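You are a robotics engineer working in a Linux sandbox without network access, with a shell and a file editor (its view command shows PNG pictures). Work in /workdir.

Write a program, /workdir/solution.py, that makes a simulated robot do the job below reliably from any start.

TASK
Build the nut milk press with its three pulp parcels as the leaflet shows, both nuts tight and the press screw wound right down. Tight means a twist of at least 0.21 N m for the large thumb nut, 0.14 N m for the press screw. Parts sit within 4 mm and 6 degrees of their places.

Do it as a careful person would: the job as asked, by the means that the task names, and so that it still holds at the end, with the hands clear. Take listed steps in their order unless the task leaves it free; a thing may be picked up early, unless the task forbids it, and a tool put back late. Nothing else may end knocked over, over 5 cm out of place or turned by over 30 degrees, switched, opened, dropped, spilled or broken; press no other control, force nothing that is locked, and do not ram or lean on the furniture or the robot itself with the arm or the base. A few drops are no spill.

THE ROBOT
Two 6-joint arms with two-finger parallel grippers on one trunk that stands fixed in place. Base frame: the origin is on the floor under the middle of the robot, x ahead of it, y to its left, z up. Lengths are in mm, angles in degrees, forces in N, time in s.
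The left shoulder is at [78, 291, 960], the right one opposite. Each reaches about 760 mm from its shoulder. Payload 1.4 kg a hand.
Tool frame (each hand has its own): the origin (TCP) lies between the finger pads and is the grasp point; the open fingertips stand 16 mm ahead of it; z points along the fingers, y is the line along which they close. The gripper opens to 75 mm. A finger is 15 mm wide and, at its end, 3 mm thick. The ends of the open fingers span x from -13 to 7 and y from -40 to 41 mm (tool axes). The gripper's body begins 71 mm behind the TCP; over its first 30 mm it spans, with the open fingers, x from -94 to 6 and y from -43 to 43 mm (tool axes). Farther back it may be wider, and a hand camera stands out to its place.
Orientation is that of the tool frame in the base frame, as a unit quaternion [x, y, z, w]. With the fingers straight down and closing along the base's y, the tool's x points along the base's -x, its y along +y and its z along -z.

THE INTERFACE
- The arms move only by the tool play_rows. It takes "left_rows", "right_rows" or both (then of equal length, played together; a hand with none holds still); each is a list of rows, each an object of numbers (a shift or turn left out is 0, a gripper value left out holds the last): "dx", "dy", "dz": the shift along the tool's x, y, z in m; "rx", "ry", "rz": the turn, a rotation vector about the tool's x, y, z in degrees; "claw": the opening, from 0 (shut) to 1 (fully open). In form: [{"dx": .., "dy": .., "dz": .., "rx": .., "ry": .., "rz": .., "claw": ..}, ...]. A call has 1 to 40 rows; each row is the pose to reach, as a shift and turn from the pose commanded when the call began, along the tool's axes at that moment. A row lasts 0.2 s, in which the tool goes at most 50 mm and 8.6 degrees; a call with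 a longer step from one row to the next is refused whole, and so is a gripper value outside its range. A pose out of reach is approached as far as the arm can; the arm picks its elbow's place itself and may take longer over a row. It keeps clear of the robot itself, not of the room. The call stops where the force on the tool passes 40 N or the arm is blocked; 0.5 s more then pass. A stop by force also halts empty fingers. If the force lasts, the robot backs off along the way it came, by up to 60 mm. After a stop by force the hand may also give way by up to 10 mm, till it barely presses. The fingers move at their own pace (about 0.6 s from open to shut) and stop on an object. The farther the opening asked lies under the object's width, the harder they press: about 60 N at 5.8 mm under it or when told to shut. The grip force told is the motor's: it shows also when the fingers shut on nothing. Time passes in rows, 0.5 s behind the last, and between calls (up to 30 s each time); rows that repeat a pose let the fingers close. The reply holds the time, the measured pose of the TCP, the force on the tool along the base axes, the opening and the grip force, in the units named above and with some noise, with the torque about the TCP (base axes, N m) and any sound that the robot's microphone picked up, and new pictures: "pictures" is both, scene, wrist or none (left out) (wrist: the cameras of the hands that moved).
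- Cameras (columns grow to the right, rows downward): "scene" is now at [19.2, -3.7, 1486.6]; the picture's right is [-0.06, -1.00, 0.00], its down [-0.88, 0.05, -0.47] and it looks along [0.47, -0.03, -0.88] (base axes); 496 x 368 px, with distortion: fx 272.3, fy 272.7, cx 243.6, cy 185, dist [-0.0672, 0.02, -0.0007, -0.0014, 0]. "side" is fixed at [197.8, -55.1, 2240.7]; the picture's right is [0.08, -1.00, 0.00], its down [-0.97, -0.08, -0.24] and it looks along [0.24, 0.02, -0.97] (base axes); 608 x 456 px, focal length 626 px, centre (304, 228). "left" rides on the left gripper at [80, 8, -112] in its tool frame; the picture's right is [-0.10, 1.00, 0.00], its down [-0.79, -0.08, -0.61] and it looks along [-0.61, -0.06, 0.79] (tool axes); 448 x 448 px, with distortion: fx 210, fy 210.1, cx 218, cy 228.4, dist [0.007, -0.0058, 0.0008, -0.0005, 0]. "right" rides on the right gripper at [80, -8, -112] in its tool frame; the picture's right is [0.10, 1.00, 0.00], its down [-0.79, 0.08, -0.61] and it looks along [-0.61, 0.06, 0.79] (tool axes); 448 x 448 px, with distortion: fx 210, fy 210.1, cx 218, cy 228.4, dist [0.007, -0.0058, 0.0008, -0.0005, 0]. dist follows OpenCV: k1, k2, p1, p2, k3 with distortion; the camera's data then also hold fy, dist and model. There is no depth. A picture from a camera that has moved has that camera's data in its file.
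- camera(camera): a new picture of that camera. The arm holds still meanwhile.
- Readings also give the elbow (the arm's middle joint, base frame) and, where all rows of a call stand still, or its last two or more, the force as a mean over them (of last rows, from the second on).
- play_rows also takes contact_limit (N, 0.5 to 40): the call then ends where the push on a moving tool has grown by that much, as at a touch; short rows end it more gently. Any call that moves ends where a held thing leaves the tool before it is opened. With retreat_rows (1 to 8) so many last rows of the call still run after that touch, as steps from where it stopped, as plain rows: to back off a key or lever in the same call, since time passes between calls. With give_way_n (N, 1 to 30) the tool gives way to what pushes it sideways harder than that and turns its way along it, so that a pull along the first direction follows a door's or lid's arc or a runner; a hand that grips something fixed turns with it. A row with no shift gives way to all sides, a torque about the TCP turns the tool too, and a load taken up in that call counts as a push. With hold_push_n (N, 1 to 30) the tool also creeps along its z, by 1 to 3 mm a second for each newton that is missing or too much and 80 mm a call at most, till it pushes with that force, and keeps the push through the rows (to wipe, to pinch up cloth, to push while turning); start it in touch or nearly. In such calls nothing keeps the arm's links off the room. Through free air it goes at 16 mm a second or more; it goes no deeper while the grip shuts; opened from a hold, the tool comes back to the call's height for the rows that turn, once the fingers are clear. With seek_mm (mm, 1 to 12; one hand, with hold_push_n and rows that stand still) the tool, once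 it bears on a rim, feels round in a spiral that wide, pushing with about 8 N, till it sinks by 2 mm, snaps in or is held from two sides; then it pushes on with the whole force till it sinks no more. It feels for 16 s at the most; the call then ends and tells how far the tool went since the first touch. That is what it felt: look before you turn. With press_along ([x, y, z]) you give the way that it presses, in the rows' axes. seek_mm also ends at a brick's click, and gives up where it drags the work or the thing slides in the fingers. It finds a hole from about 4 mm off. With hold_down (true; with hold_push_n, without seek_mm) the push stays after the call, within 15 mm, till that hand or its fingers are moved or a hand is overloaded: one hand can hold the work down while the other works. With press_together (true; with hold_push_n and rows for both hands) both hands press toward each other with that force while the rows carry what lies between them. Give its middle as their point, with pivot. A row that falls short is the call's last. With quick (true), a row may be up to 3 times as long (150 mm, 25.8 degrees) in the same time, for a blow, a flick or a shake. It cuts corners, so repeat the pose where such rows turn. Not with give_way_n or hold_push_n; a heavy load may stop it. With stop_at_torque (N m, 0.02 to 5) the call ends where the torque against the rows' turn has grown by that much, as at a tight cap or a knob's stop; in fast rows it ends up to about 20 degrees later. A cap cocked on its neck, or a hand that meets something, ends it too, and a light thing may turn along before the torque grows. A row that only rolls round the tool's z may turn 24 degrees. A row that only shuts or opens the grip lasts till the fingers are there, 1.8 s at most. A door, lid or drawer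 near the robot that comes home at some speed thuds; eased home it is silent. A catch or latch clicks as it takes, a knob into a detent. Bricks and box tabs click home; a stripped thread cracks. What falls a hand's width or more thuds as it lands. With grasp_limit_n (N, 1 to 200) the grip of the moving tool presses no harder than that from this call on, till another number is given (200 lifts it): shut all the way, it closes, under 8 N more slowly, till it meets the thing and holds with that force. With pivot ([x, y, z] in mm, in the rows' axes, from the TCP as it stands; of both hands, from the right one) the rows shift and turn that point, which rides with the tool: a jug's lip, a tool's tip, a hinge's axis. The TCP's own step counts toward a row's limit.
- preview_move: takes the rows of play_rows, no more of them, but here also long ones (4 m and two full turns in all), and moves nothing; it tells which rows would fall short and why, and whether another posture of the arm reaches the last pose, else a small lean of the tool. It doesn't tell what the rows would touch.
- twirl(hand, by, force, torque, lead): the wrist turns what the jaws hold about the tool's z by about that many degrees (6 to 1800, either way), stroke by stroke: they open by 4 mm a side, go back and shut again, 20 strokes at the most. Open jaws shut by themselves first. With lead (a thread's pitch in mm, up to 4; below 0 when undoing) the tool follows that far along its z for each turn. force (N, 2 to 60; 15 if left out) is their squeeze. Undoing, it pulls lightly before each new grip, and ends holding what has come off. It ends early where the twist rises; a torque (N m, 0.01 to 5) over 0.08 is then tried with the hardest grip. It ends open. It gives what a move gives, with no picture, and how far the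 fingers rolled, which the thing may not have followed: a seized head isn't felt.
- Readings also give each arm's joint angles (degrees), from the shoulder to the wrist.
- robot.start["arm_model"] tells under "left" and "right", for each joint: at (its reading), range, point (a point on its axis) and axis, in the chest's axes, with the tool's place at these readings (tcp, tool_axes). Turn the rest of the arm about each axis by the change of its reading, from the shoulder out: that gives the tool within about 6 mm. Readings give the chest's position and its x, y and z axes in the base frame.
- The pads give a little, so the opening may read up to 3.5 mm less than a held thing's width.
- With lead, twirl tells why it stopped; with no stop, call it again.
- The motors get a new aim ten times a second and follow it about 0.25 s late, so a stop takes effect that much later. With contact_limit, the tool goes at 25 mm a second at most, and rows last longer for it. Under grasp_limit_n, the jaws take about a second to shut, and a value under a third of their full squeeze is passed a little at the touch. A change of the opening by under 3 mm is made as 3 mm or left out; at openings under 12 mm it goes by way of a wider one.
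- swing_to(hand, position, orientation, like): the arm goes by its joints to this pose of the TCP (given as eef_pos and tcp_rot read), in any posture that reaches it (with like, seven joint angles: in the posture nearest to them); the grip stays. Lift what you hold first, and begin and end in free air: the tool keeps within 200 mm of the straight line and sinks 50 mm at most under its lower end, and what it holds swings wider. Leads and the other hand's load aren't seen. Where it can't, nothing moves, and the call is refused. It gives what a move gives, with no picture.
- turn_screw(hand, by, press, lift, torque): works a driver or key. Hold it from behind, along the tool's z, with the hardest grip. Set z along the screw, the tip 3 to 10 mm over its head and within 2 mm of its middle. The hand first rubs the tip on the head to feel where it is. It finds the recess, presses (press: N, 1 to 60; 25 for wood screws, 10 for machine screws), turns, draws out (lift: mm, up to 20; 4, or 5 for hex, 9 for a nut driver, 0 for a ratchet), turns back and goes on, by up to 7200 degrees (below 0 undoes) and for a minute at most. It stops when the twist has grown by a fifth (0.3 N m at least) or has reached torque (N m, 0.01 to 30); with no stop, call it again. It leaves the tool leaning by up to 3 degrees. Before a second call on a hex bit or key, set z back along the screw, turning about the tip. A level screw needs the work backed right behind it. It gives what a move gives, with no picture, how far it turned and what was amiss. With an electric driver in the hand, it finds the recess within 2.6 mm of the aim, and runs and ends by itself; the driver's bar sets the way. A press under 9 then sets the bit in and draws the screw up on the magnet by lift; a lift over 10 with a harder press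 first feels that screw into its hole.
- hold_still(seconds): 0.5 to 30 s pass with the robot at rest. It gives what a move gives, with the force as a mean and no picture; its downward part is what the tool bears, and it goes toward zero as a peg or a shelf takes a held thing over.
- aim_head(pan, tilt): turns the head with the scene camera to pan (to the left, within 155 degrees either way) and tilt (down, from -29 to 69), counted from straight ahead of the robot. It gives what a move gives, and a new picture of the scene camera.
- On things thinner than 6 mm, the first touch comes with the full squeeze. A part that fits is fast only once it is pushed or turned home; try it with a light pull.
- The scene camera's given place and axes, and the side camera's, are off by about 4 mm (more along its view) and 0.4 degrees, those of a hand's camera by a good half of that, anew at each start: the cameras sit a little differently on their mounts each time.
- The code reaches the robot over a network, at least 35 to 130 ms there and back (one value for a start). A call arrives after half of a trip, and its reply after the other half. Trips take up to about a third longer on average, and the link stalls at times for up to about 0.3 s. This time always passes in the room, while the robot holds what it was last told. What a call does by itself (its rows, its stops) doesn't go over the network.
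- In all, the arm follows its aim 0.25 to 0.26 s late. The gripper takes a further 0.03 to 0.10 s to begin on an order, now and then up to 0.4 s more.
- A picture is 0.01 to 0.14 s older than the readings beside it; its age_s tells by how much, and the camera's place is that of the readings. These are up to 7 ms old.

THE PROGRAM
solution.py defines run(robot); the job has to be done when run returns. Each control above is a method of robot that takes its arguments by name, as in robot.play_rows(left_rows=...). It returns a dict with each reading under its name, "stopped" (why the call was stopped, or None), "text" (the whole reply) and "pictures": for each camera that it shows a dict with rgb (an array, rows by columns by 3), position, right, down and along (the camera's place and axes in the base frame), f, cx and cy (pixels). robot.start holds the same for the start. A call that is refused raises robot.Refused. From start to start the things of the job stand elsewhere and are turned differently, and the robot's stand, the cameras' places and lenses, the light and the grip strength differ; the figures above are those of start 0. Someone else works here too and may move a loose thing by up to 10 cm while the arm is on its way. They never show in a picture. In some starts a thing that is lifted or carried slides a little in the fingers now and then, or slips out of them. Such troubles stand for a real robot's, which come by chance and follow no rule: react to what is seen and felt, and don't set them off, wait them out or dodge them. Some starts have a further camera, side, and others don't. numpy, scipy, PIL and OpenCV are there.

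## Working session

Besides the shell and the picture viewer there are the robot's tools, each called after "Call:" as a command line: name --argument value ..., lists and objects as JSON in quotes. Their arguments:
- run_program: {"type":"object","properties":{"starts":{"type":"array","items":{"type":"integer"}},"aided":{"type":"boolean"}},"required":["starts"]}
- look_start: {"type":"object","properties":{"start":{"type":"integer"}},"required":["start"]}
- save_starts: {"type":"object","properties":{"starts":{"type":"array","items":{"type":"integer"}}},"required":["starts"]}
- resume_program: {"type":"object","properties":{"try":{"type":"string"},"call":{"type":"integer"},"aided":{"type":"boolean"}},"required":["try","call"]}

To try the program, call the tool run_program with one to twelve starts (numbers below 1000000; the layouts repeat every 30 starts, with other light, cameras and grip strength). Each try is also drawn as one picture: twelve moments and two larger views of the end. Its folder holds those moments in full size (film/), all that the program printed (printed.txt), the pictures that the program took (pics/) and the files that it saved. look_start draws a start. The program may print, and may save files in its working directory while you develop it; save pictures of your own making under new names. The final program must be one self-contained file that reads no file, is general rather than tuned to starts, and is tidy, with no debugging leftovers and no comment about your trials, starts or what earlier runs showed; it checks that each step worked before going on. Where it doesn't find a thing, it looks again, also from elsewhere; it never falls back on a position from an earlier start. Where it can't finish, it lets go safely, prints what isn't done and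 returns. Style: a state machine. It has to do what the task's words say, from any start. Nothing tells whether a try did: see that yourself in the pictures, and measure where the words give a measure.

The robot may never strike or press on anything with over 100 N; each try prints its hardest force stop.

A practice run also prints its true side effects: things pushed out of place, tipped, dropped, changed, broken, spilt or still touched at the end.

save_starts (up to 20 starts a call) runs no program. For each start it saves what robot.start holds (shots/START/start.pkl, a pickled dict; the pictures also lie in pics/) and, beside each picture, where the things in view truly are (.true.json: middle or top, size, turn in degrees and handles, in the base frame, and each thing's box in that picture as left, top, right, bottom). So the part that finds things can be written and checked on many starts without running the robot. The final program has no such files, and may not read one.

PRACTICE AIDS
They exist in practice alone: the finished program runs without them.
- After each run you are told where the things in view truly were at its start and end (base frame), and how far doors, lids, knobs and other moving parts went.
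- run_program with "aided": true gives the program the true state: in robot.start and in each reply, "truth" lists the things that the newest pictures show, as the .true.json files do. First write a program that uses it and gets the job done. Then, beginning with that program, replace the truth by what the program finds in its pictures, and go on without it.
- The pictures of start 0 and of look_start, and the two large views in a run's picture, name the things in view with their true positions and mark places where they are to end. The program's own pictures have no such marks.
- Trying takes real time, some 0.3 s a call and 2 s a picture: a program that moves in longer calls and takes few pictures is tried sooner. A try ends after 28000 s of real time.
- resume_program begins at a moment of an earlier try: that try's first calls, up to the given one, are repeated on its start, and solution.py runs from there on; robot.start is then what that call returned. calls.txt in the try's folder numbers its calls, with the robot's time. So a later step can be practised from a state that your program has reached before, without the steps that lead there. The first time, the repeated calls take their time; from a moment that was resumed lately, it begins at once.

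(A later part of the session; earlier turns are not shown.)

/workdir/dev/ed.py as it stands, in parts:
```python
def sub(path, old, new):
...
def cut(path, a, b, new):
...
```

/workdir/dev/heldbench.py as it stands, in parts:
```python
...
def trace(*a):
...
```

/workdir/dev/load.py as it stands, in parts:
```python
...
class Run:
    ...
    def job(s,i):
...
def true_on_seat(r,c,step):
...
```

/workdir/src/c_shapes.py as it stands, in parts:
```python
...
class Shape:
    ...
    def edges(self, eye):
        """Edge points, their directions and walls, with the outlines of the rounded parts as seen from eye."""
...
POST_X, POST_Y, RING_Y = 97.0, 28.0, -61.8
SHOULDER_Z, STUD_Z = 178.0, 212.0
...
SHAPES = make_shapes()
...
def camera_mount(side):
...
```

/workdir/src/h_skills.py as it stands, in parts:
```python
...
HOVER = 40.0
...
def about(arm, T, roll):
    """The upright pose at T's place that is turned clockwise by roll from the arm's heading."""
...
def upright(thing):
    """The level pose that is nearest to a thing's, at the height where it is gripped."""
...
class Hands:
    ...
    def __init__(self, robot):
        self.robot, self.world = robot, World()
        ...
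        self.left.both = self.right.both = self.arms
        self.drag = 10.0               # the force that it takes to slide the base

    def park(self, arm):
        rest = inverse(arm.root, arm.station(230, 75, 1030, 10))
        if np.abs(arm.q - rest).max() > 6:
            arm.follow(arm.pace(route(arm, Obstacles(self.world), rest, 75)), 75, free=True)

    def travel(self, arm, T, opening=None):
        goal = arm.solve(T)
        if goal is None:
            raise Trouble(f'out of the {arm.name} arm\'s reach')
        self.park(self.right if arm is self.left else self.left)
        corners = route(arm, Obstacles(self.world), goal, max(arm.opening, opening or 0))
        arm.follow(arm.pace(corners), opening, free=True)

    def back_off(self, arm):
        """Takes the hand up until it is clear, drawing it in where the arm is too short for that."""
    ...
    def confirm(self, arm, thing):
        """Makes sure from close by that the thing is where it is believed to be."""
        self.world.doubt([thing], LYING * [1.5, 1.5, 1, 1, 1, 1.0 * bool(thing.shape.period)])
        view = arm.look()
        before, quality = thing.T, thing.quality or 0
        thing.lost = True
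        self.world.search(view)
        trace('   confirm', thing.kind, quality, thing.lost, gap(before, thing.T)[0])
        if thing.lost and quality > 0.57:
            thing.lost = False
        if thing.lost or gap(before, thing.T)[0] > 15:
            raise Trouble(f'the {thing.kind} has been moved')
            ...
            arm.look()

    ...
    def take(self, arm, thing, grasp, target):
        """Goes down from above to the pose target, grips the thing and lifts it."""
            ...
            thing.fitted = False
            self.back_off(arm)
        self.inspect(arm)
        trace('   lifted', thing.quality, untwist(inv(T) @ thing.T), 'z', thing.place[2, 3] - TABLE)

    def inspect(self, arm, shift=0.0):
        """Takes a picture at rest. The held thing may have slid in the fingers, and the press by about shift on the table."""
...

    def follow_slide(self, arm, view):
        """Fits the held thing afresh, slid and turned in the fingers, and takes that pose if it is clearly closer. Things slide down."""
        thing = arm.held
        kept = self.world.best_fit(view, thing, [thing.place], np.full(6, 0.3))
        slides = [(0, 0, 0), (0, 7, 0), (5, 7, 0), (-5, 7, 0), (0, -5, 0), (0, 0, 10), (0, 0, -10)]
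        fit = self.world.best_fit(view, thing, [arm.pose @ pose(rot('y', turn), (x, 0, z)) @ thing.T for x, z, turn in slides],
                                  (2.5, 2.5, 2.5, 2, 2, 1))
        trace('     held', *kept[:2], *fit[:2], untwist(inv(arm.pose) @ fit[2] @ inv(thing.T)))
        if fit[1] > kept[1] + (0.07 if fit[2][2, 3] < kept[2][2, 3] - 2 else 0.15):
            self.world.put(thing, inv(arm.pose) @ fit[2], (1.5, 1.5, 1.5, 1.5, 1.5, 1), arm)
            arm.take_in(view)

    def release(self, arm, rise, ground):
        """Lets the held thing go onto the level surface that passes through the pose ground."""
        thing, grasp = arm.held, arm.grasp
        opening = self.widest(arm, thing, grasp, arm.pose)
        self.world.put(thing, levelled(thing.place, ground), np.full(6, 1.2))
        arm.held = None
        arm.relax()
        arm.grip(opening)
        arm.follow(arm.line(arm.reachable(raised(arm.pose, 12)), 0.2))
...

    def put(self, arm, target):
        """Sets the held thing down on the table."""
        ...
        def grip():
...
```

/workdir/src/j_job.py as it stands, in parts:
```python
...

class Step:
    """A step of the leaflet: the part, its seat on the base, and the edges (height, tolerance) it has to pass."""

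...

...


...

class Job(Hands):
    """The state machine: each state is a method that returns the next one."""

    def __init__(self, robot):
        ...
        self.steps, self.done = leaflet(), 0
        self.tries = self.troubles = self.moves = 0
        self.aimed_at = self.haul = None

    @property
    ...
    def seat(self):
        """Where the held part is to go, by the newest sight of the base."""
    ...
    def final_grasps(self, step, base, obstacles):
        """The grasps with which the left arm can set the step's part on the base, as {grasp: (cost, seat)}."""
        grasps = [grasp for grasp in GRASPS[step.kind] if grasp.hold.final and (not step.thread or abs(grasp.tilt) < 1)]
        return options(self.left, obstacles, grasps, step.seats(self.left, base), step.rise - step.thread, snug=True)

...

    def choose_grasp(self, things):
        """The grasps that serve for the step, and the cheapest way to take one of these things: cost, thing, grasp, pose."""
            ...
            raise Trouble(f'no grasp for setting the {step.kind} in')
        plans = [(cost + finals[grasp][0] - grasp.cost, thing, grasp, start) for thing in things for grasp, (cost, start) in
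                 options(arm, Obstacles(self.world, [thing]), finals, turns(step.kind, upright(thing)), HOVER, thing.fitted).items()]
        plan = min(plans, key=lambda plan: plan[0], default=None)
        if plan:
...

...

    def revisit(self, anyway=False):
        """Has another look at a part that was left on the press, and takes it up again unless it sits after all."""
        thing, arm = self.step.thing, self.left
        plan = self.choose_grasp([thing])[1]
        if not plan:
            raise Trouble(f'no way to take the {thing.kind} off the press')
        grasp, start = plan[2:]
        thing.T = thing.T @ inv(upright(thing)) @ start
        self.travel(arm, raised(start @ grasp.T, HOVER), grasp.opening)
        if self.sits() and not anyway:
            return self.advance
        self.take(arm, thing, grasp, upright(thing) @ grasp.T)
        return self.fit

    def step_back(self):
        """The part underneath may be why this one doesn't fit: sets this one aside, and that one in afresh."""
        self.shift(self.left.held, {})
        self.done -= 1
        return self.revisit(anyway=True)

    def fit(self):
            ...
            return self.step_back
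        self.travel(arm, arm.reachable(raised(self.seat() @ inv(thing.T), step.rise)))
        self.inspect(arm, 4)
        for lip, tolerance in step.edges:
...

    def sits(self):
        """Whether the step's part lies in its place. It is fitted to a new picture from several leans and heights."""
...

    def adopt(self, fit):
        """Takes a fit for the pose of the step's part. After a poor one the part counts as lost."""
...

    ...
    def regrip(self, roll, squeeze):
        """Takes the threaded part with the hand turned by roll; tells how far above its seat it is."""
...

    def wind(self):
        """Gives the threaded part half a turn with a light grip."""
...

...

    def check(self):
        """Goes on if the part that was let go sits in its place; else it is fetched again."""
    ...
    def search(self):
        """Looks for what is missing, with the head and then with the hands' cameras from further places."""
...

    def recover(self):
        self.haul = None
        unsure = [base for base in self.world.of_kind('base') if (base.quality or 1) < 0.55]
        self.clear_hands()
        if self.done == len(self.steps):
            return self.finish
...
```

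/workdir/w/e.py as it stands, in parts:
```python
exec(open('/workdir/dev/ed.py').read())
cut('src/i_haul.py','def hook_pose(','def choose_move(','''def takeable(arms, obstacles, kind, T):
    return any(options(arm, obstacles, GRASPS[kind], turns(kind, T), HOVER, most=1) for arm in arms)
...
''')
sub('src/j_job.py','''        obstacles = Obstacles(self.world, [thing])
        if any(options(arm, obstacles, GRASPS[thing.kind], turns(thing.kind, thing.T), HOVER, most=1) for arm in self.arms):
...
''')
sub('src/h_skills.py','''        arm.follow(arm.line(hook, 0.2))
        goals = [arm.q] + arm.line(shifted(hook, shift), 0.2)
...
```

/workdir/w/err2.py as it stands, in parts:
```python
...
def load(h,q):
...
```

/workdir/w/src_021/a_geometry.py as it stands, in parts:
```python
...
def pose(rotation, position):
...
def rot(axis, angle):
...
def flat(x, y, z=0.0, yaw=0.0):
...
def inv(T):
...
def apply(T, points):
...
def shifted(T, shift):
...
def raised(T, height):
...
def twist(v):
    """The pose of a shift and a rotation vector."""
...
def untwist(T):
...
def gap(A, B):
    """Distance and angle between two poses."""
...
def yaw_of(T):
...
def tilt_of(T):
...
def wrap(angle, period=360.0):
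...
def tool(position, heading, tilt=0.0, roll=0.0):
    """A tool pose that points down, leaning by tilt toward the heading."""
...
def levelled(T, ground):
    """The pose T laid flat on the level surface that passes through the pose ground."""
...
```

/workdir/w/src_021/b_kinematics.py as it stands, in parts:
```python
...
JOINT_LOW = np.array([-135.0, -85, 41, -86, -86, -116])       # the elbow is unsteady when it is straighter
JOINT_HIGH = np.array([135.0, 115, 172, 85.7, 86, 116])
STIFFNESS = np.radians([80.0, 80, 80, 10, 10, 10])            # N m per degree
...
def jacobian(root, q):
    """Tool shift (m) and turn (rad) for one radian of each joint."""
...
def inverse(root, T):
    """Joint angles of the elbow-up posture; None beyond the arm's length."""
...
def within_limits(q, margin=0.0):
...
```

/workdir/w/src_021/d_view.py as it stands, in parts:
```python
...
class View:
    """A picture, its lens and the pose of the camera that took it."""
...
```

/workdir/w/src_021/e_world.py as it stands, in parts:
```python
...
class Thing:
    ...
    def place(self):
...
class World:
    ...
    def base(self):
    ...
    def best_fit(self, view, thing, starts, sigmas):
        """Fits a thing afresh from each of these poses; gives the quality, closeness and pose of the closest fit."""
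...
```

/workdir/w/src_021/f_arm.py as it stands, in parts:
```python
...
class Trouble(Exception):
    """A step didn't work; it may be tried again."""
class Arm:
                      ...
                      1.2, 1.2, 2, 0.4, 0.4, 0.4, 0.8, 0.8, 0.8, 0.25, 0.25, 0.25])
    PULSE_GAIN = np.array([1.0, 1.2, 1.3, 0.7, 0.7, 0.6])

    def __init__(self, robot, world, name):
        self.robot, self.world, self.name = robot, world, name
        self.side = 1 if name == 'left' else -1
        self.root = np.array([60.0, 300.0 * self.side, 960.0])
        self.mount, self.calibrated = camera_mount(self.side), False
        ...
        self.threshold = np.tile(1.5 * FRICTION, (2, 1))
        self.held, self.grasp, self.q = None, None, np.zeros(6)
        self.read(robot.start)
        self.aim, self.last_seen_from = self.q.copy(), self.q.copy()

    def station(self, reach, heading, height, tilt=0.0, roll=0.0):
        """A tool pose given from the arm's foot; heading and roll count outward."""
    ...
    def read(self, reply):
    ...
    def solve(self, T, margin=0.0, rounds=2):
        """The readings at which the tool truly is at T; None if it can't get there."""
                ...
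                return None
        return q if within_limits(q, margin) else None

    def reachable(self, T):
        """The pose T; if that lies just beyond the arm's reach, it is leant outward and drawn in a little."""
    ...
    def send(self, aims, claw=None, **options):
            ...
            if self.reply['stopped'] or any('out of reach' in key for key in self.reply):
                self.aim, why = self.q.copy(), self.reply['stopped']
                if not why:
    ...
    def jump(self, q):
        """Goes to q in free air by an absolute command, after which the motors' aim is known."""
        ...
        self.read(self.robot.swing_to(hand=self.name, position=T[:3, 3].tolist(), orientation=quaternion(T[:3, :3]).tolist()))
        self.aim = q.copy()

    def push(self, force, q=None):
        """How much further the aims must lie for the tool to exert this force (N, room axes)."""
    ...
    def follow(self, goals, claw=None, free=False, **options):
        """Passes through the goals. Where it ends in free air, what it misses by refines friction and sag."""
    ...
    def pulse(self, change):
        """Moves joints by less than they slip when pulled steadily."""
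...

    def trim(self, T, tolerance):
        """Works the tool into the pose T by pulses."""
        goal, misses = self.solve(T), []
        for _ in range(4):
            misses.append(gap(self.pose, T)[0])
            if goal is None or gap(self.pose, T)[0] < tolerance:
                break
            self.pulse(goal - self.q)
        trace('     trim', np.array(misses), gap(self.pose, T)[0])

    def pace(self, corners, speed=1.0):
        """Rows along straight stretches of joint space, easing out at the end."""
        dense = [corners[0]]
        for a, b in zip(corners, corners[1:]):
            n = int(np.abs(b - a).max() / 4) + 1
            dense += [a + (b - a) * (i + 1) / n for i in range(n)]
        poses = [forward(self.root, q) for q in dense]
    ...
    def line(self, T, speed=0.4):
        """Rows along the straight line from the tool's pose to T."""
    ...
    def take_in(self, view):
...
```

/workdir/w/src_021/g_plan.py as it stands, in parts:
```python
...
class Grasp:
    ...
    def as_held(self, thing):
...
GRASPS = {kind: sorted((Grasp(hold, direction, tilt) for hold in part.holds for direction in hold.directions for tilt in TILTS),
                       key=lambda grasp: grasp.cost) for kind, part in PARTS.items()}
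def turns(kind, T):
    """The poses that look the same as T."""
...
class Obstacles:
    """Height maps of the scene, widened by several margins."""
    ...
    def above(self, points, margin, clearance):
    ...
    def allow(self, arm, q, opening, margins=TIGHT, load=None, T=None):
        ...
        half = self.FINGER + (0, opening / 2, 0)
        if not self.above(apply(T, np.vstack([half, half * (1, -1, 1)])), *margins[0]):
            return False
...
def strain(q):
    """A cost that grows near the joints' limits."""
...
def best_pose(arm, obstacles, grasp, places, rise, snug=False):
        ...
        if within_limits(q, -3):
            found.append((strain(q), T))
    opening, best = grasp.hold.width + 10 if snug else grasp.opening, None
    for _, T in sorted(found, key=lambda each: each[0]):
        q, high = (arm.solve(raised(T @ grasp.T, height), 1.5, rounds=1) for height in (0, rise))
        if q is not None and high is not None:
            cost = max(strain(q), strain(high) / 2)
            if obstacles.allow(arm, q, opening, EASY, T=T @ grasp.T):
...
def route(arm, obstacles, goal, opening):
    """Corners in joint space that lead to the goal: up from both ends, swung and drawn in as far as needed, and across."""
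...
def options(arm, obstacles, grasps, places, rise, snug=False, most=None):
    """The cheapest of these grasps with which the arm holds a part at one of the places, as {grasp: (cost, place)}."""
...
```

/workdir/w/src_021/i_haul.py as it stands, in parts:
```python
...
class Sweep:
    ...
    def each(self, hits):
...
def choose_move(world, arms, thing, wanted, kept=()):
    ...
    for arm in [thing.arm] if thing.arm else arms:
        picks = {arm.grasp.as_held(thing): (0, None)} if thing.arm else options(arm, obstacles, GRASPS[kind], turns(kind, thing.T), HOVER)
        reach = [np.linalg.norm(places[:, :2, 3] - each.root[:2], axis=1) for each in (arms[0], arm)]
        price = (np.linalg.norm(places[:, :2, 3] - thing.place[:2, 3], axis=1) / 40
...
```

View /workdir/w/a.png

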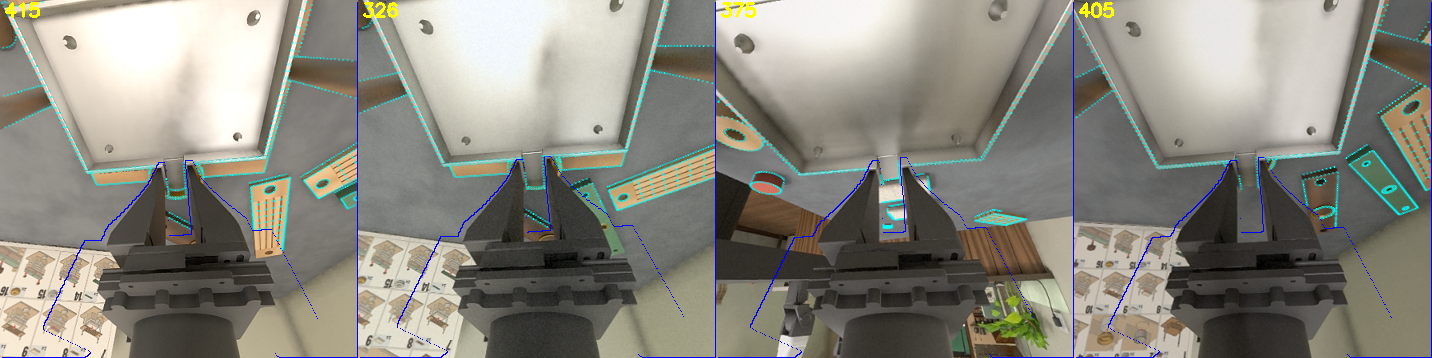

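```bash
cd /workdir && cat > dev/x.py <<'E'
exec(open('/workdir/dev/load.py').read())
np.set_printoptions(precision=1)
r=Run('021_start108')
for c in list(range(1246,1260))+[1277,1279]:
    name,kw,rep,_=r.calls[c]
    if name=='play_rows': print(c,r.sent[c][0],r.sent[c][5][:16].ljust(16),len(r.sent[c][1]),r.sent[c][1][-1],r.sent[c][2],rep['left_force'],rep['right_eef_pos'])
    else: print(c,name)
E
python dev/x.py; sed -n '/Step 15 done/,+14p' runs/021_start108*/trace.txt | cut -c1-140
```

```text
1246 right follow<put       6 [ 44.2  43.3 102.3  38.7   1.4   0.6] [ 43.5  41.4 101.3  40.8   2.2  -0.3] [1.3, 3.3, 2.1] [296.5, -66.4, 762.7]
1247 right relax<release    1 [ 43.5  41.3 101.1  40.8   2.2  -0.3] [ 43.5  41.3 101.2  40.9   2.2  -0.3] [0.6, 3.3, 2.5] [296.8, -66.6, 763.1]
1248 right grip<release     1 [ 43.5  41.3 101.1  40.8   2.2  -0.3] [ 43.5  41.3 101.2  41.    2.2  -0.4] [1.0, 1.8, 1.9] [297.0, -66.9, 763.2]
1249 right grip<release     1 [ 43.5  41.3 101.1  40.8   2.2  -0.3] [ 43.5  41.3 101.2  41.    2.2  -0.4] [0.2, 3.2, 2.6] [297.0, -66.9, 763.2]
1250 right follow<release   5 [43.5 38.3 99.5 44.1  2.2 -0.3] [ 43.5  40.2 100.6  42.8   2.2  -0.4] [1.3, 2.5, 2.9] [297.7, -66.5, 773.0]
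1251 right follow<release   5 [43.5 35.3 97.8 48.9  2.2 -0.3] [43.5 37.  99.2 47.6  2.3 -0.4] [0.7, 3.0, 2.0] [296.6, -67.2, 798.7]
1252 camera
1253 right follow<park      21 [-75.6  -9.1 100.2  79.4  -0.9   0.8] [-75.1  -7.9 101.3  78.3  -0.4   1.3] [0.5, 2.0, 1.5] [116.7, -515.6, 1022.5]
1254 left follow<travel    27 [-58.5  52.5  72.9  53.3  -0.8   0.4] [-57.3  52.1  68.9  56.2   0.2  -0.1] [0.3, 0.8, 3.1] [116.3, -516.0, 1023.9]
1255 camera
1256 left follow<take      5 [-58.5  54.7  74.4  49.5  -0.8  -1.7] [-57.3  54.2  70.7  52.    0.1  -0.9] [-0.1, 0.3, 2.3] [116.3, -516.1, 1024.2]
1257 left pulse<trim       2 [-57.9  53.3  73.3  50.4   0.2  -0.7] [-57.3  54.   70.8  52.    0.2  -1. ] [-1.5, 0.1, 0.0] [116.2, -516.2, 1024.3]
1258 left pulse<trim       2 [-57.9  53.3  73.3  50.4   0.2  -0.6] [-57.3  54.   70.8  51.8   0.3  -1. ] [1.3, -1.5, 0.6] [116.2, -516.3, 1024.4]
1259 left pulse<trim       2 [-57.9  53.3  73.3  50.4   0.2  -0.6] [-57.3  54.   70.8  51.5   0.3  -0.9] [-2.3, 1.6, -0.2] [116.3, -516.2, 1024.3]
1277 left follow<travel    27 [-58.5  52.4  72.8  53.3  -0.9  -1.8] [-58.2  51.   72.3  53.8  -0.1  -1.2] [0.1, -0.2, 2.8] [116.7, -517.0, 1025.7]
1279 left follow<take      5 [-57.5  54.6  74.5  49.5   1.3  -1.8] [-57.9  53.1  73.5  50.6   0.3  -1.2] [-0.8, 0.8, 2.4] [116.7, -517.0, 1025.7]
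Step 15 done: nut
[107] fetch step 15 call 1228 t 1993 real 2743
   fetch nut best 3.01 plan None
   shift nut right 5.09 tilt 0 0 0 [ 338.7 -182.6] 0.00 [298. -56.] 45.00
   confirm nut 0.85 False 0.00
     trim [1.8] 1.83
     trim [1.7 4.3 0.5] 0.51
   at grasp [ 0.5 -0.1 -0.   0.1 -0.   0.1]
   closed 28.70 28.20
   lifted 0.84 [ 0.2  0.2 -0.9  0.1  0.4 -0. ] z 36.62
   put [-1.  -1.  -0.6 -0.1  0.3 -0. ]
[108] fetch step 15 call 1252 t 2028 real 2783
   fetch nut best 3.01 plan 3.11
   take tilt 0 0 0 [297.5 -57.7] -60.04
   confirm nut 0.86 False 0.00
```

```bash
cd /workdir && for s in 102 105 108 112; do sed -n '/fit step 14/,$p' runs/021_start$s*/trace.txt | awk '/lies/{gsub(/\]/,""); printf "%s ", $NF} /turned.*True/{printf "S "} /Trouble/{printf "T "} /^Step/{print "|"}'; done; python dev/sits.py 021 2>/dev/null | tail -3 | cut -c1-200; cat dev/sits.py
```

```text
S 9.1 8.6 8.3 7.5 7. 6. 5.4 4.9 3.9 2.7 2.9 1.6 1.5 -0.1 0.5 0.5 0.7 S 1.3 S -0.3 |
S 9.5 7.9 7.7 7.3 6.5 5.8 4.9 4.5 3.1 3.1 1.7 1.3 -0.1 0.2 S 1.3 S 0.9 |
S 12.3 T 13.1 11.3 9.9 8.5 6.8 5.2 3.6 2.3 0.9 S 0.1 S -0.3 |
0. S S -0.7 S S S 8.6 T 7.5 7.4 6.7 5.1 5.2 4.2 3.4 2.5 1.9 0.8 0.5 0.2 S 0.5 S 1. |
5.2 4.9 3.9 3.9 3.2 2.2 0.3 1. -0.3 -0.8 -1.4 -2.4 S 1.8 -1.3 S 1.3 -0.2 -0.2 -1.7 -1.9 -1.2 -1.9 T -2.5 S 0.5 -1.8 S 1. -0.7 -0.9 T -1.5 S 0.3 S -0.8 |
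S 11.3 T 12.2 10.6 9.5 7.7 6.1 S 5.2 7.2 5.5 3.8 2.4 0.9 S -0.5 S -0.6 |
-0.1 S S S S -0.9 S S 7.3 6.1 5.7 5. 3.9 3.6 3.3 2.3 1. 0.8 0.1 -0.7 S 0.1 -1.6 S 0.1 T -0.5 S 0.5 S 2.3 |
T S 9.1 T 6.5 5.4 5.3 3.9 3.6 2.9 1.5 1.1 0. 0.3 -0.8 -1.6 -2.1 -2. S 0.3 -1.6 S 0.3 -2.3 S 0.5 S 1.2 |
S 12. T 12.4 10.8 9.5 7.6 6.3 4.6 3.2 1.7 S -0.2 S -0.5 |
S 9.2 T 8. 7.1 6.9 6.4 5.4 4.9 3.6 3.9 2.7 2.5 1.3 0.9 0. S 1. S 2. |
S 8.7 T 7.1 5.6 5.2 4.1 3.8 3.5 2.3 2.4 1.1 0.9 0.7 -0.8 -0.9 S 0.9 S 0.4 |
S 11.9 T 12.6 11.3 9.7 8.5 6.7 5.3 3.9 2.4 S -0.1 S -0.2 |
105 1158     0.84 0.72 [-0.5  1.3 -2.3] 5.15            true [-0.9 -1.6  0.   0.   0. ]
108  986     0.78 0.67 [ 1.3  3.5 -1.9] 1.72            true [ 0.7 -1.8  0.   0.   0. ]
112 1102     0.84 0.78 [ 0.2 -0.7 -1. ] 0.32            true [-1.3 -1.1  0.   0.   0. ]
exec(open('/workdir/dev/load.py').read())
import re
steps=leaflet(); rows={}
for d in sorted(glob.glob(f'/workdir/runs/{sys.argv[1]}_*')):
    r=Run(d.split('/')[-1]); lines=open(d+'/trace.txt').read().split('\n')
    for i,l in enumerate(lines):
        m=re.match(r'\[(\d+)\] check step (\d+) call (\d+)',l)
        if m and int(m[2])<14:
            rest=[x for x in lines[i+1:i+9] if '~' not in x]; lie=next((x for x in rest if 'lies' in x),''); c=int(m[3])+2
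            rows.setdefault(int(m[2]),[]).append(f"{d[-3:]} {c:4d} {'BAD' if any(x.startswith('Trouble') for x in rest[:rest.index(lie)+2]) else '   '} {lie[8:]:42s} true {np.round(true_on_seat(r,c,steps[int(m[2])]),1)}")
for k in sorted(rows):
    if len(sys.argv)<3 or str(k) in sys.argv[2:]: print(steps[k].kind); print('\n'.join(rows[k]))
```

```bash
cd /workdir && sed -n 1,22p src/a_geometry.py && python - <<'E'
exec(open('/workdir/dev/ed.py').read())
# --- self collision
sub('src/b_kinematics.py','115, 172, 85.7','115, 158, 85.7')
sub('src/f_arm.py',"""    PULSE_GAIN = np.array([1.0, 1.2, 1.3, 0.7, 0.7, 0.6])
""","""    PULSE_GAIN = np.array([1.0, 1.2, 1.3, 0.7, 0.7, 0.6])
    # Points of the hand, and how far each keeps from the robot's stand and from the column of the arm's first joint.
    HAND = np.array([(80, 0, -112, 44, 90), (0, 45, 0, 38, 90), (0, -45, 0, 38, 90), (-20, 45, -50, 52, 105),
                     (-20, -45, -50, 52, 105), (-44, 0, -166, 75, 125), (-44, 0, -240, 75, 125)], float)
    STAND = np.array([90.0, 122, -125])
""")
sub('src/f_arm.py',"""        return q if within_limits(q, margin) else None

""","""        return q if within_limits(q, margin) and self.spares_body(T) else None

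    def spares_body(self, T):
        points = (apply(T, self.HAND[:, :3]) - self.root) * (1, self.side, 1)
        corners = self.STAND, (-np.inf, -np.inf, 40)
        stand, column = np.maximum(points - self.STAND, 0), np.c_[points[:, :2], np.maximum(points[:, 2] - 40, 0)]
        return (np.linalg.norm([stand, column], axis=2).T > self.HAND[:, 3:]).all()

""".replace("        corners = self.STAND, (-np.inf, -np.inf, 40)\n",""))
sub('src/g_plan.py',"""        if not self.above(apply(T, np.vstack([half, half * (1, -1, 1)])), *margins[0]):""","""        if not self.above(apply(T, np.vstack([half, half * (1, -1, 1)])), *margins[0]) or not arm.spares_body(T):""")
# --- resync after a stop
sub('src/f_arm.py',"""        self.held, self.grasp, self.q = None, None, np.zeros(6)
""","""        self.held, self.grasp, self.q = None, None, np.zeros(6)
        self.adrift = False            # it was stopped, so the motors' aim is only roughly known
        self.shunned = []              # tool poses at which something went wrong
""")
sub('src/f_arm.py',"""                self.aim, why = self.q.copy(), self.reply['stopped']""","""                self.aim, self.adrift, why = self.q.copy(), True, self.reply['stopped']""")
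sub('src/f_arm.py',"""        self.aim = q.copy()

    def push""","""        self.aim, self.adrift = q.copy(), False

    def push""")
cut('src/f_arm.py','    def trim(self','    def pace(self','''    def trim(self, T, tolerance):
        """Works the tool into the pose T by pulses, sparing the three large joints, which tend to overshoot."""
        goal, J = self.solve(T), jacobian(self.root, self.q) * np.repeat([np.radians(1000), 1.2], 3)[:, None]
        misses = []
        for _ in range(4):
            misses.append(gap(self.pose, T)[0])
            if goal is None or gap(self.pose, T)[0] < tolerance:
                break
            miss, choices = J @ (goal - self.q), []
            for swing, lift, bend in np.ndindex(2, 2, 2):
                change = np.linalg.lstsq(J * (swing, lift, bend, 1, 1, 1), miss, rcond=None)[0]
                choices.append((np.linalg.norm(J @ change - miss) + 0.5 * swing + 0.7 * (lift + bend + lift * bend), change))
            self.pulse(min(choices, key=lambda choice: choice[0])[1])
        trace('     trim', np.array(misses), gap(self.pose, T)[0])

''')
# --- shunned poses
sub('src/g_plan.py',"""            found.append((strain(q), T))
    opening, best = grasp.hold.width + 10 if snug else grasp.opening, None
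    for _, T in sorted(found, key=lambda each: each[0]):""","""            failures = sum(np.all(np.less(gap(raised(T @ grasp.T, rise), U), (40, 10))) for U in arm.shunned)
            found.append((strain(q) + 12 * failures, failures, T))
    opening, best = grasp.hold.width + 10 if snug else grasp.opening, None
    for _, failures, T in sorted(found, key=lambda each: each[0]):""")
sub('src/g_plan.py',"cost = max(strain(q), strain(high) / 2)","cost = max(strain(q), strain(high) / 2) + 12 * failures")
sub('src/h_skills.py',"""        self.drag = 10.0               # the force that it takes to slide the base
""","""        self.drag = 10.0               # the force that it takes to slide the base
        self.errand = None             # the arm that was last sent somewhere, and the pose it was sent to
""")
sub('src/h_skills.py',"""    def park(self, arm):
        rest = inverse(arm.root, arm.station(230, 75, 1030, 10))
        if np.abs(arm.q - rest).max() > 6:
            arm.follow(arm.pace(route(arm, Obstacles(self.world), rest, 75)), 75, free=True)

    def travel(self, arm, T, opening=None):
        goal = arm.solve(T)
        if goal is None:
            raise Trouble(f'out of the {arm.name} arm\\'s reach')
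        self.park(self.right if arm is self.left else self.left)
        corners = route(arm, Obstacles(self.world), goal, max(arm.opening, opening or 0))
        arm.follow(arm.pace(corners), opening, free=True)
""","""    def go(self, arm, goal, opening):
        \"\"\"Takes an arm round the things on the table to the joint angles goal.\"\"\"
        if arm.adrift:
            self.back_off(arm)
            arm.jump(arm.q)
        corners = route(arm, Obstacles(self.world), goal, max(arm.opening, opening or 0))
        arm.follow(arm.pace(corners), opening, free=True)

    def park(self, arm):
        rest = inverse(arm.root, arm.station(230, 75, 1030, 10))
        if np.abs(arm.q - rest).max() > 6:
            self.go(arm, rest, 75)

    def travel(self, arm, T, opening=None):
        self.errand, goal = (arm, T), arm.solve(T)
        if goal is None:
            raise Trouble(f'out of the {arm.name} arm\\'s reach')
        self.park(self.right if arm is self.left else self.left)
        self.go(arm, goal, opening)
""")
sub('src/j_job.py',"""            self.back_off(arm)
            arm.jump(arm.q)
""","""            self.back_off(arm)
""")
sub('src/j_job.py',"""    def recover(self):
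        self.haul = None
""","""    def recover(self):
        if self.errand:
            self.errand[0].shunned.append(self.errand[1])
        self.haul = self.errand = None
""")
sub('src/j_job.py',"""        self.tries = self.troubles = self.moves = 0
        return self.fetch if""","""        self.tries = self.troubles = self.moves = 0
        self.left.shunned, self.right.shunned = [], []
        return self.fetch if""")
# --- hidden things
sub('src/h_skills.py',"""        before, quality = thing.T, thing.quality or 0
        thing.lost = True
        self.world.search(view)
        trace('   confirm', thing.kind, quality, thing.lost, gap(before, thing.T)[0])
        if thing.lost and quality > 0.57:
""","""        before, quality = thing.T, thing.quality
        thing.lost = True
        self.world.search(view)
        trace('   confirm', thing.kind, quality, thing.lost, gap(before, thing.T)[0])
        if thing.lost and (quality is None or quality > 0.57):
""")
sub('src/h_skills.py','''where it is believed to be."""''','''where it is believed to be, unless another one hides it."""''')
# --- slides
cut('src/h_skills.py','    def follow_slide(self','    def release(self','''    def follow_slide(self, arm, view):
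        """Fits the held thing afresh, slid or turned in the fingers, and takes that pose if it is clearly closer."""
        thing = arm.held
        kept = self.world.best_fit(view, thing, [thing.place], np.full(6, 0.3))
        slides = [(0, 0, 0), (0, 7, 0), (5, 7, 0), (-5, 7, 0), (0, -5, 0), (0, 0, 10), (0, 0, -10)]
        slides += [(0, 0, side * turn) for side in (-1, 1) for turn in (20, 28, 36, 44) if kept[0] < 0.55]
        starts = [arm.pose @ pose(rot('y', turn), (x, 0, z + 8)) @ flat(0, 0, -8) @ thing.T for x, z, turn in slides]
        _, closeness, T = fit = self.world.best_fit(view, thing, starts, (2.5, 2.5, 2.5, 2, 2, 1))
        trace('     held', *kept[:2], *fit[:2], untwist(inv(arm.pose) @ fit[2] @ inv(thing.T)))
        sunk = T[2, 3] < kept[2][2, 3] - 2
        if closeness > kept[1] + (0.07 if sunk else 0.13):
            self.world.put(thing, inv(arm.pose) @ T, (1.5, 1.5, 1.5, 1.5, 1.5, 1), arm)
            arm.take_in(view)

''')
sub('src/i_haul.py',"""        picks = {arm.grasp.as_held(thing): (0, None)} if thing.arm else options(arm, obstacles, GRASPS[kind], turns(kind, thing.T), HOVER)
""","""        picks = ({arm.grasp.as_held(thing): (0, None), arm.grasp: (60, None)} if thing.arm else
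                 options(arm, obstacles, GRASPS[kind], turns(kind, thing.T), HOVER))
""")
# --- steps
cut('src/j_job.py','class Step:','class Job(','''def leaning(kind, angle):
    """Tips a part about its lower edge on the side of negative y; about the opposite edge for an angle below zero."""
    edge = flat(0, -np.sign(angle) * SHAPES[kind].corners[:, 1].max())
    return edge @ pose(rot('x', angle), 0) @ inv(edge)


class Step:
    """A step of the leaflet: the part, its seat on the base, and the edges (height, tolerance) it has to pass."""

    def __init__(self, kind, x, y, z, edges, clear=0.0, lean=0.0, beyond=0.0, draw=0.0, thread=0.0, torque=0.0):
        self.kind, self.seat = kind, flat(x, y, z)
        self.clear = clear                         # it is first brought so much farther from the plinth
        self.lean, self.beyond = lean, beyond      # it goes in near edge first, aimed so far beyond its seat,
        self.draw = draw                           # and is drawn so far toward the robot, up against its guide
        self.thread, self.torque = thread, torque  # it is wound down by so much, and tightened till the wrist reads this twist
        self.edges = [(height - z, tolerance) for height, tolerance in edges]
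        self.rise = self.edges[0][0] + 18
        self.thing, self.fits, self.heights = None, 0, []

    def seats(self, arm, base):
        """The poses in which the part may be let go."""
        if self.thread:
            return [about(arm, base @ self.seat, -STROKE / 2)]
        away = np.sign(base[0, 1])
        T = base @ self.seat @ flat(0, away * self.beyond) @ leaning(self.kind, away * self.lean)
        return [T] if self.kind == 'pan' else turns(self.kind, T)

    def suits(self, grasp):
        """A threaded part is held upright, and the pan so that the camera sees past it."""
        blind = self.kind == 'pan' and (grasp.T @ camera_mount(1))[1, 3] > 20
        return grasp.hold.final and not blind and not (self.thread and grasp.tilt)


STROKE = 180.0
OVER_POSTS = [(STUD_Z, 1.2), (SHOULDER_Z, 0.4)]
ON_STUDS = [(STUD_Z, 0.4)]
GUIDED = ('cup', 'sieve', 'pan', 'block')        # these may get caught on the rim or pins round their seat


def leaflet():
    return [Step('cup', 0, RING_Y, 14, [(19.4, 0.6)], clear=16, lean=7, beyond=4.5, draw=8),
            Step('sieve', 0, RING_Y, 38, [(50, 0.5)], clear=8),
            Step('pan', 0, POST_Y, 68, [(74, 0.6)], lean=4, beyond=4, draw=7),
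            Step('short rack', 0, POST_Y, 72, [(77, 0.6)], lean=10, beyond=3, draw=5),
            Step('parcel', 0, POST_Y, 82, [(83, 0.6)], lean=10, beyond=2.8),
            Step('rack', 0, POST_Y, 98, OVER_POSTS),
            Step('parcel', 0, POST_Y, 106, [(107, 0.6)]),
            Step('rack', 0, POST_Y, 122, OVER_POSTS),
            Step('parcel', 0, POST_Y, 130, [(131, 0.6)]),
            Step('board', 0, POST_Y, 146, OVER_POSTS),
            Step('block', 0, POST_Y, 157.5, [(162, 0.5)]),
            Step('bar', 0, POST_Y, 178, ON_STUDS),
            Step('collar', -POST_X, POST_Y, 192, ON_STUDS),
            Step('collar', POST_X, POST_Y, 192, ON_STUDS),
            Step('nut', -POST_X, POST_Y, 200, ON_STUDS, thread=9, torque=0.55),
            Step('nut', POST_X, POST_Y, 200, ON_STUDS, thread=9, torque=0.55),
            Step('screw', 0, POST_Y, 173.5, [(192, 0.4)], thread=14, torque=0.48)]


''')
sub('src/j_job.py',"""        grasps = [grasp for grasp in GRASPS[step.kind] if grasp.hold.final and (not step.thread or abs(grasp.tilt) < 1)]
        return options(self.left, obstacles, grasps, step""","""        return options(self.left, obstacles, filter(step.suits, GRASPS[step.kind]), step""")
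sub('src/j_job.py',"def choose_grasp(self, things):","def choose_grasp(self, things, lean=0):")
sub('src/j_job.py',"""        plans = [(cost + finals[grasp][0] - grasp.cost, thing, grasp, start) for thing in things for grasp, (cost, start) in
                 options(arm, Obstacles(self.world, [thing]), finals, turns(step.kind, upright(thing)), HOVER, thing.fitted).items()]
""","""        plans = []
        for thing in things:
            starts = turns(step.kind, upright(thing) @ leaning(step.kind, lean))
            plans += [(cost + finals[grasp][0] - grasp.cost, thing, grasp, start) for grasp, (cost, start) in
                      options(arm, Obstacles(self.world, [thing]), finals, starts, HOVER, thing.fitted).items()]
""")
cut('src/j_job.py','    def revisit(self','    def step_back(self','''    def revisit(self, anyway=False):
        """Has another look at a part that was left on the press, and takes it up again unless it sits after all."""
        thing, arm = self.step.thing, self.left
        plan = next(filter(None, (self.choose_grasp([thing], lean)[1] for lean in (0, 4, -4, 7, -7, 10, -10))), None)
        if not plan:
            self.travel(arm, raised(about(arm, self.world.base.T @ self.step.seat, 25 * (self.troubles % 3 - 1)) @ tool((0, 0, 0), 0, 15), 110), 75)
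            if self.sits(3.8):
                return self.advance
            raise Trouble(f'no way to take the {thing.kind} off the press')
        grasp, start = plan[2:]
        thing.T = thing.T @ flat(0, 0, 0, yaw_of(start) - yaw_of(thing.T))
        hold = inv(upright(thing)) @ start @ grasp.T
        self.travel(arm, raised(start @ grasp.T, HOVER), grasp.opening)
        if self.sits(3.5) and not anyway:
            return self.advance
        self.take(arm, thing, grasp, upright(thing) @ hold)
        return self.fit

''')
sub('src/j_job.py',"""        self.travel(arm, arm.reachable(raised(self.seat() @ inv(thing.T), step.rise)))
""","""        self.travel(arm, arm.reachable(shifted(self.seat() @ inv(thing.T), self.world.base.T[:3, :3] @ (0, -step.clear, step.rise))))
""")
sub('src/j_job.py',"""            arm.held = None
            return self.wind
""","""            arm.held, step.heights = None, []
            self.let_go()
            return self.wind
""")
cut('src/j_job.py','    def sits(self','    def adopt(self','''    def sits(self, slack=3.2):
        """Whether the step's part lies in its place. It is fitted to a new picture lying flat, and also tipped and raised."""
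        thing, view = self.step.thing, self.inspect(self.left, 1)
        seat, (length, _, tall) = raised(self.world.base.T @ self.step.seat, 0.5), thing.shape.size
        tips, lying = thing.kind in GUIDED, levelled(thing.T, seat)
        leans = [(0, 0)] + [(side * 8, 0) for side in (-1, 1) if tips] + [(0, side * min(8, 450 / length)) for side in (-1, 1)]
        starts = [lying @ flat(0, 0, tall + rise) @ twist(np.array([0, 0, 0, *lean, 0.0])) @ flat(0, 0, -tall)
                  for lean in leans for rise in (0, 5)]
        level = self.world.best_fit(view, thing, [lying, pose(lying[:3, :3], seat[:3, 3])], (3, 3, 0.05, 0.02, 0.02, 3))
        free = self.world.best_fit(view, thing, starts + [thing.T] * tips, (3, 3, 3, 4 if tips else 0.05, 4, 3))
        raised_up = free[2][2, 3] > seat[2, 3] - 1.5
        fit = free if free[1] > level[1] + (0.05 if tips and raised_up else 0.1 if raised_up else 0.2) else level
        trace('   lies', *level[:2], (inv(seat) @ level[2])[:2, 3], 'free', *free[:2], (inv(seat) @ free[2])[:3, 3], tilt_of(free[2]), 'let go', (inv(seat) @ thing.T)[:3, 3], fit is free)
        let_go, found = inv(seat) @ thing.T, inv(seat) @ fit[2]
        self.adopt(fit)
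        turn = wrap(yaw_of(found), thing.shape.period) if thing.shape.period >= 180 else 0
        aside = min(np.hypot(*found[:2, 3]), np.hypot(*(found + let_go)[:2, 3]) / 2)
        if aside > slack or abs(found[2, 3]) > 3 or abs(turn) > 4 or tips and tilt_of(found) > max(2.6, 180 / length):
            return False
        self.world.put(thing, levelled(thing.T, seat), (1, 1, 0.5, 0.2, 0.2, 1))
        return True

''')
cut('src/j_job.py','    def wind(self','    def check(self','''    def twist_felt(self):
        return self.left.reply['left_wrist_torque'][2]

    def wind(self):
        """Gives the threaded part half a turn with a light grip."""
        heights = self.step.heights
        heights.append(self.regrip(-STROKE / 2, 15))
        binds = self.turn(self.left, self.step.thing, STROKE / 2, 1.5, stop_at_torque=0.15) or self.twist_felt() > 0.27
        stalled = len(heights) > 4 and heights[-1] > heights[-5] - 0.8
        self.let_go()
        if heights[-1] < 3.5:
            return self.tighten if binds or stalled else self.wind
        return self.unwind if stalled else self.wind

    def unwind(self):
        """Turns a part back that has made no headway, so that its thread may catch afresh."""
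        self.regrip(STROKE / 2, 30)
        self.turn(self.left, self.step.thing, -STROKE / 2, -1)
        self.let_go()
        self.step.heights = []
        return self.wind

    def tighten(self):
        """Turns on in short steps with a hard grip till the wrist feels the twist."""
        step, arm = self.step, self.left
        self.regrip(-60, 60)
        for end in range(-54, 80, 6):
            self.turn(arm, step.thing, end, 0.0, 0.4)
            if self.twist_felt() > step.torque:
                self.let_go()
                arm.follow(arm.line(arm.reachable(raised(arm.pose, 30))))
                return self.check
        self.let_go()
        return self.tighten

''')
E
python dev/lint.py | grep -v "undefined trace"; cat dev/sims.sh; grep -n "sight_press\|inspect" dev/sim.py
```

```text
from contextlib import suppress
from copy import copy
from functools import cached_property
from itertools import takewhile

import cv2
import numpy as np

TABLE = 740.0


# ------------------------------------------------------------------ geometry (mm, degrees)

def pose(rotation, position):
    T = np.eye(4)
    T[:3, :3], T[:3, 3] = rotation, position
    return T


def rot(axis, angle):
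    c, s = np.cos(np.radians(angle)), np.sin(np.radians(angle))
    if axis == 'x':
unknown step tolist 1007
unused: ['Job', 'wake']
cd /workdir; export OMP_NUM_THREADS=1 OPENBLAS_NUM_THREADS=1
(python dev/sim.py $1 > w/sim1.txt 2>&1 & python dev/sim.py $2 > w/sim2.txt 2>&1; wait); grep -h -E "RESULT|TROUBLE|Error" w/sim[12].txt
```

```bash
cd /workdir && export OMP_NUM_THREADS=1 OPENBLAS_NUM_THREADS=1 && cat > dev/sitbench.py <<'E'
"""python dev/sitbench.py RUN steps...: replays the check pictures."""
exec(open('/workdir/dev/load.py').read())
out=[]; LAST=[]
def trace(*a):
    if 'lies' in a[0]: LAST[:]=a
for d in sorted(glob.glob(f'/workdir/runs/{sys.argv[1]}*')):
    r=Run(d.split('/')[-1])
    for i,(c0,state,data) in enumerate(r.points):
        if state!='check' or c0+2 not in r.looked: continue
        J=r.job(i)
        if str(J.done) not in sys.argv[2:]: continue
        c=c0+2; arm=J.left; arm.relax=lambda *a,**k:None; p=r.calls[c][2]['pictures']['left']
        v=View(dict(p,rgb=cv2.imdecode(p['rgb'],1))); v.q,v.opening=r.looked[c][2:4]; arm.q=v.q; arm.view=lambda:v
        try: ok=J.sits()
        except Trouble: ok=None
        t=true_on_seat(r,c,J.step); t=t+(0,.6,0,0,0) if t is not None else np.zeros(5); f=LAST[8] and None
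        est=(LAST[7] if LAST[-1] else LAST[3])[:2]
        odd=not ok or LAST[-1] or np.hypot(*t[:2])>3 or np.hypot(*(est-t[:2]))>1.8 or abs(t[2])>2
        out.append((J.done,est-t[:2]))
        if odd: print(J.done,d[-3:],c,ok,'level',np.round(LAST[1:3],2),LAST[3].round(1),'free',np.round(LAST[5:7],2),LAST[7].round(1),round(LAST[8],1),'F' if LAST[-1] else '','true',t.round(1))
for k in sorted({o[0] for o in out}):
    e=np.array([o[1] for o in out if o[0]==k]); print(k,len(e),np.median(e,0),e.std(0))
E
time (python dev/sitbench.py 021 0 1 2 3 4 5 > w/1.txt 2>&1 &  python dev/sitbench.py 021 6 7 8 9 10 11 12 13 > w/2.txt 2>&1; wait; cat w/1.txt w/2.txt)
```

```text
0 102 394 False level [0.62 0.48] [ 2.  -1.9] free [0.75 0.64] [  3.3 -12.1   5.8] 10.8 F true [ 2.5 -8.4 -3.   0.  11. ]
2 102 526 True level [0.8  0.66] [0.4 0.1] free [0.81 0.72] [ 0.5  0.3 -1.1] 1.0 F true [ 0.5 -1.4  0.   0.   0. ]
4 102 634 True level [0.81 0.64] [ 1.6 -0.3] free [0.84 0.75] [ 2.7 -0.5  1.2] 2.9 F true [ 4.2 -0.7  0.  -1.   0. ]
2 103 358 True level [0.82 0.66] [ 0.6 -0.2] free [0.83 0.72] [ 0.5  0.3 -1.2] 1.2 F true [ 1.4 -1.3  0.   0.   0. ]
0 104 302 None level [0.5  0.33] [1.2 3.8] free [0.26 0.19] [  1.1 -48.2   4. ] 6.7  true [  0.3   6.1 -15.    0.   86. ]
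2 105 428 True level [0.79 0.66] [0.8 0.5] free [0.8  0.69] [ 0.8  1.  -0.9] 0.7  true [ 0.6 -1.4  0.   0.   0. ]
4 105 556 True level [0.82 0.66] [ 1.2 -0.5] free [0.84 0.79] [ 1.5 -1.   2.9] 0.9 F true [ 2.9 -0.5  0.  -1.   0. ]
2 108 397 True level [0.8  0.63] [-0.3  0.2] free [0.82 0.71] [-0.2  0.4 -1. ] 1.4 F true [ 0.2 -0.5  0.   0.   0. ]
4 108 485 False level [0.76 0.59] [-0.1  0.5] free [0.79 0.71] [-0.4  0.1  4.5] 5.2 F true [ 2.5  0.7  0.  -1.   0. ]
0 109 299 False level [0.65 0.47] [ 0.1 -4.6] free [0.77 0.67] [ -0.1 -11.4   4.1] 9.7 F true [ 1.4 -8.3 -2.   0.  10. ]
4 109 588 False level [0.77 0.65] [3.  3.5] free [0.82 0.73] [1.9 3.4 1.5] 2.9  true [ 3.5  3.5  0.  -1.   0. ]
1 111 303 True level [0.84 0.78] [0.3 2.1] free [0.84 0.8 ] [0.3 2.4 0.7] 0.3  true [-0.3  3.2  0.   0.   0. ]
4 111 540 False level [0.82 0.64] [0.5 0.8] free [0.84 0.79] [-0.7  1.2  3.1] 0.9 F true [-2.2  1.3  0.   0.   0. ]
4 112 525 True level [0.82 0.69] [-0.1  0.5] free [0.84 0.75] [0.8 0.2 2.3] 0.7  true [ 1.9  0.6  0.  -1.   0. ]
0 113 184 False level [0.68 0.5 ] [ 0.4 -0.9] free [0.78 0.67] [ 2.6 -3.8  2.6] 6.2 F true [ 2. -2. -2.  0.  7.]
2 113 352 True level [0.8  0.66] [-0.  -0.1] free [0.82 0.72] [-0.   0.4 -1.2] 0.9 F true [-0.1 -1.3  0.   0.   0. ]
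4 113 477 False level [0.8  0.63] [2.9 0.5] free [0.84 0.77] [4.2 0.2 2.1] 3.2 F true [ 5.3 -0.4  0.  -1.   0. ]
0 14 [ 0.2  -0.97] [0.7  1.06]
1 9 [0.54 0.11] [0.46 0.61]
2 9 [-0.    1.27] [0.46 0.4 ]
3 8 [-0.37 -0.08] [0.44 0.3 ]
4 7 [-1.41 -0.07] [1.27 0.38]
5 6 [0.19 0.01] [0.59 0.49]
6 102 722 True level [0.8  0.69] [ 3.6 -0.6] free [0.83 0.77] [ 6.  -1.   3.1] 1.5  true [ 4.2 -0.7  0.   0.   0. ]
8 102 827 False level [0.78 0.56] [ 0.6 -0.8] free [0.83 0.74] [ 2.4 -1.   3.3] 3.7 F true [ 2.  -1.3  0.   0.   0. ]
9 102 897 True level [0.79 0.67] [-2.1 -0. ] free [0.81 0.71] [-1.2 -0.1  1.5] 0.3  true [ 0.1 -0.9  0.  -1.   0. ]
10 102 932 False level [0.83 0.72] [ 0.2 -2.1] free [0.85 0.79] [ 0.3 -4.   4.2] 1.2 F true [ 0.8 -2.1  0.5  0.   0. ]
6 105 658 False level [0.78 0.58] [ 1. -1.] free [0.83 0.75] [ 3.2 -0.7  4. ] 4.4 F true [ 1.8 -1.5  0.   0.   0. ]
8 105 783 True level [0.77 0.54] [-1.2 -0.6] free [0.79 0.69] [ 3.5 -0.8  3. ] 0.8 F true [-0.1 -0.3  0.   0.   0. ]
10 105 880 False level [0.77 0.61] [ 0.4 -2.7] free [0.84 0.74] [ 0.4 -2.2  3.7] 5.7 F true [-0.3 -2.3  0.5  0.   0. ]
10 105 938 False level [0.77 0.69] [-0.7 -3.4] free [0.85 0.79] [-0.4 -3.   7.2] 7.3 F true [-1.2 -2.3  0.5  0.   0. ]
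10 105 978 False level [0.74 0.66] [-0.2 -2.8] free [0.85 0.79] [ 1.4 -2.9  6.6] 8.1 F true [-0.3 -2.3  0.5  0.   0. ]
10 105 1017 False level [0.76 0.59] [ 0.2 -2.7] free [0.84 0.77] [ 2.2 -2.   4.5] 10.3 F true [-0.3 -2.3  0.5  0.   0. ]
6 108 587 False level [0.79 0.55] [ 0.2 -0.4] free [0.83 0.76] [-4.8 -0.2  3.4] 0.9 F true [-0.2 -0.1  0.   0.   0. ]
8 108 688 False level [0.74 0.47] [-2.3  0.1] free [0.83 0.77] [-5.3  0.4  3.7] 0.3 F true [-1.1  0.4  0.  -1.   0. ]
10 108 845 False level [0.75 0.63] [-0.6 -2.3] free [0.8  0.69] [ 0.3 -5.   6.6] 3.7 F true [ 0.2 -1.5  0.5  0.   0. ]
13 108 986 True level [0.78 0.68] [0.6 1.5] free [0.79 0.67] [ 0.9  2.6 -1.1] 0.6  true [ 0.7 -1.2  0.   0.   0. ]
6 111 657 True level [0.78 0.51] [2.2 0.6] free [0.85 0.78] [1.7 0.4 2.6] 3.2 F true [ 2.   1.2  0.  -1.   0. ]
8 111 771 False level [0.8  0.53] [-0.1 -0.2] free [0.83 0.79] [ 4.8 -0.6  3.7] 0.7 F true [ 1.7  0.2  0.  -1.   0. ]
10 111 880 False level [0.78 0.62] [0.5 1.8] free [0.84 0.76] [-1.8  3.2  5.4] 8.7 F true [0.3 2.7 0.5 0.  0. ]
10 111 918 False level [0.75 0.63] [0.7 2.2] free [0.85 0.8 ] [0.3 1.5 5.8] 7.5 F true [0.3 2.7 0.5 0.  0. ]
8 112 755 False level [0.8  0.63] [ 0.8 -0.5] free [0.84 0.75] [ 4.3 -1.   6.9] 6.4 F true [ 1.8 -0.4  0.  -1.   0. ]
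8 112 795 False level [0.76 0.54] [-0.2  2.2] free [0.83 0.7 ] [1.5 2.4 5.6] 5.4 F true [0.2 2.9 0.  1.  0. ]
10 112 915 False level [0.8  0.63] [-0.4 -2.6] free [0.85 0.75] [-0.7 -5.8  4.8] 1.0 F true [-0.5 -2.1  0.5  0.   0. ]
6 113 622 False level [0.78 0.64] [6.8 1.2] free [0.84 0.75] [6.  1.1 1.8] 3.5 F true [7.1 0.9 0.  0.  0. ]
8 113 758 False level [0.8  0.61] [-0.9  0. ] free [0.82 0.74] [ 4.1 -0.9  4.6] 1.1 F true [ 1.2  0.   0.  -1.   0. ]
10 113 876 False level [0.78 0.62] [ 0.5 -2. ] free [0.84 0.76] [ 1.2 -4.8  7.1] 1.2 F true [ 0.5 -2.1  0.5  0.   0. ]
6 7 [-0.95  0.12] [1.68 0.5 ]
7 6 [-0.12 -0.22] [0.56 0.33]
8 7 [ 2.57 -0.51] [2.51 0.41]
9 6 [-1.   -0.11] [1.16 0.48]
10 10 [ 0.34 -0.94] [1.16 1.48]
11 6 [-0.42  0.24] [0.43 0.39]
12 6 [-0.27 -0.47] [0.71 0.77]
13 4 [0.28 1.09] [0.61 1.11]
real	0m35.714s
user	1m3.497s
sys	0m1.539s
```

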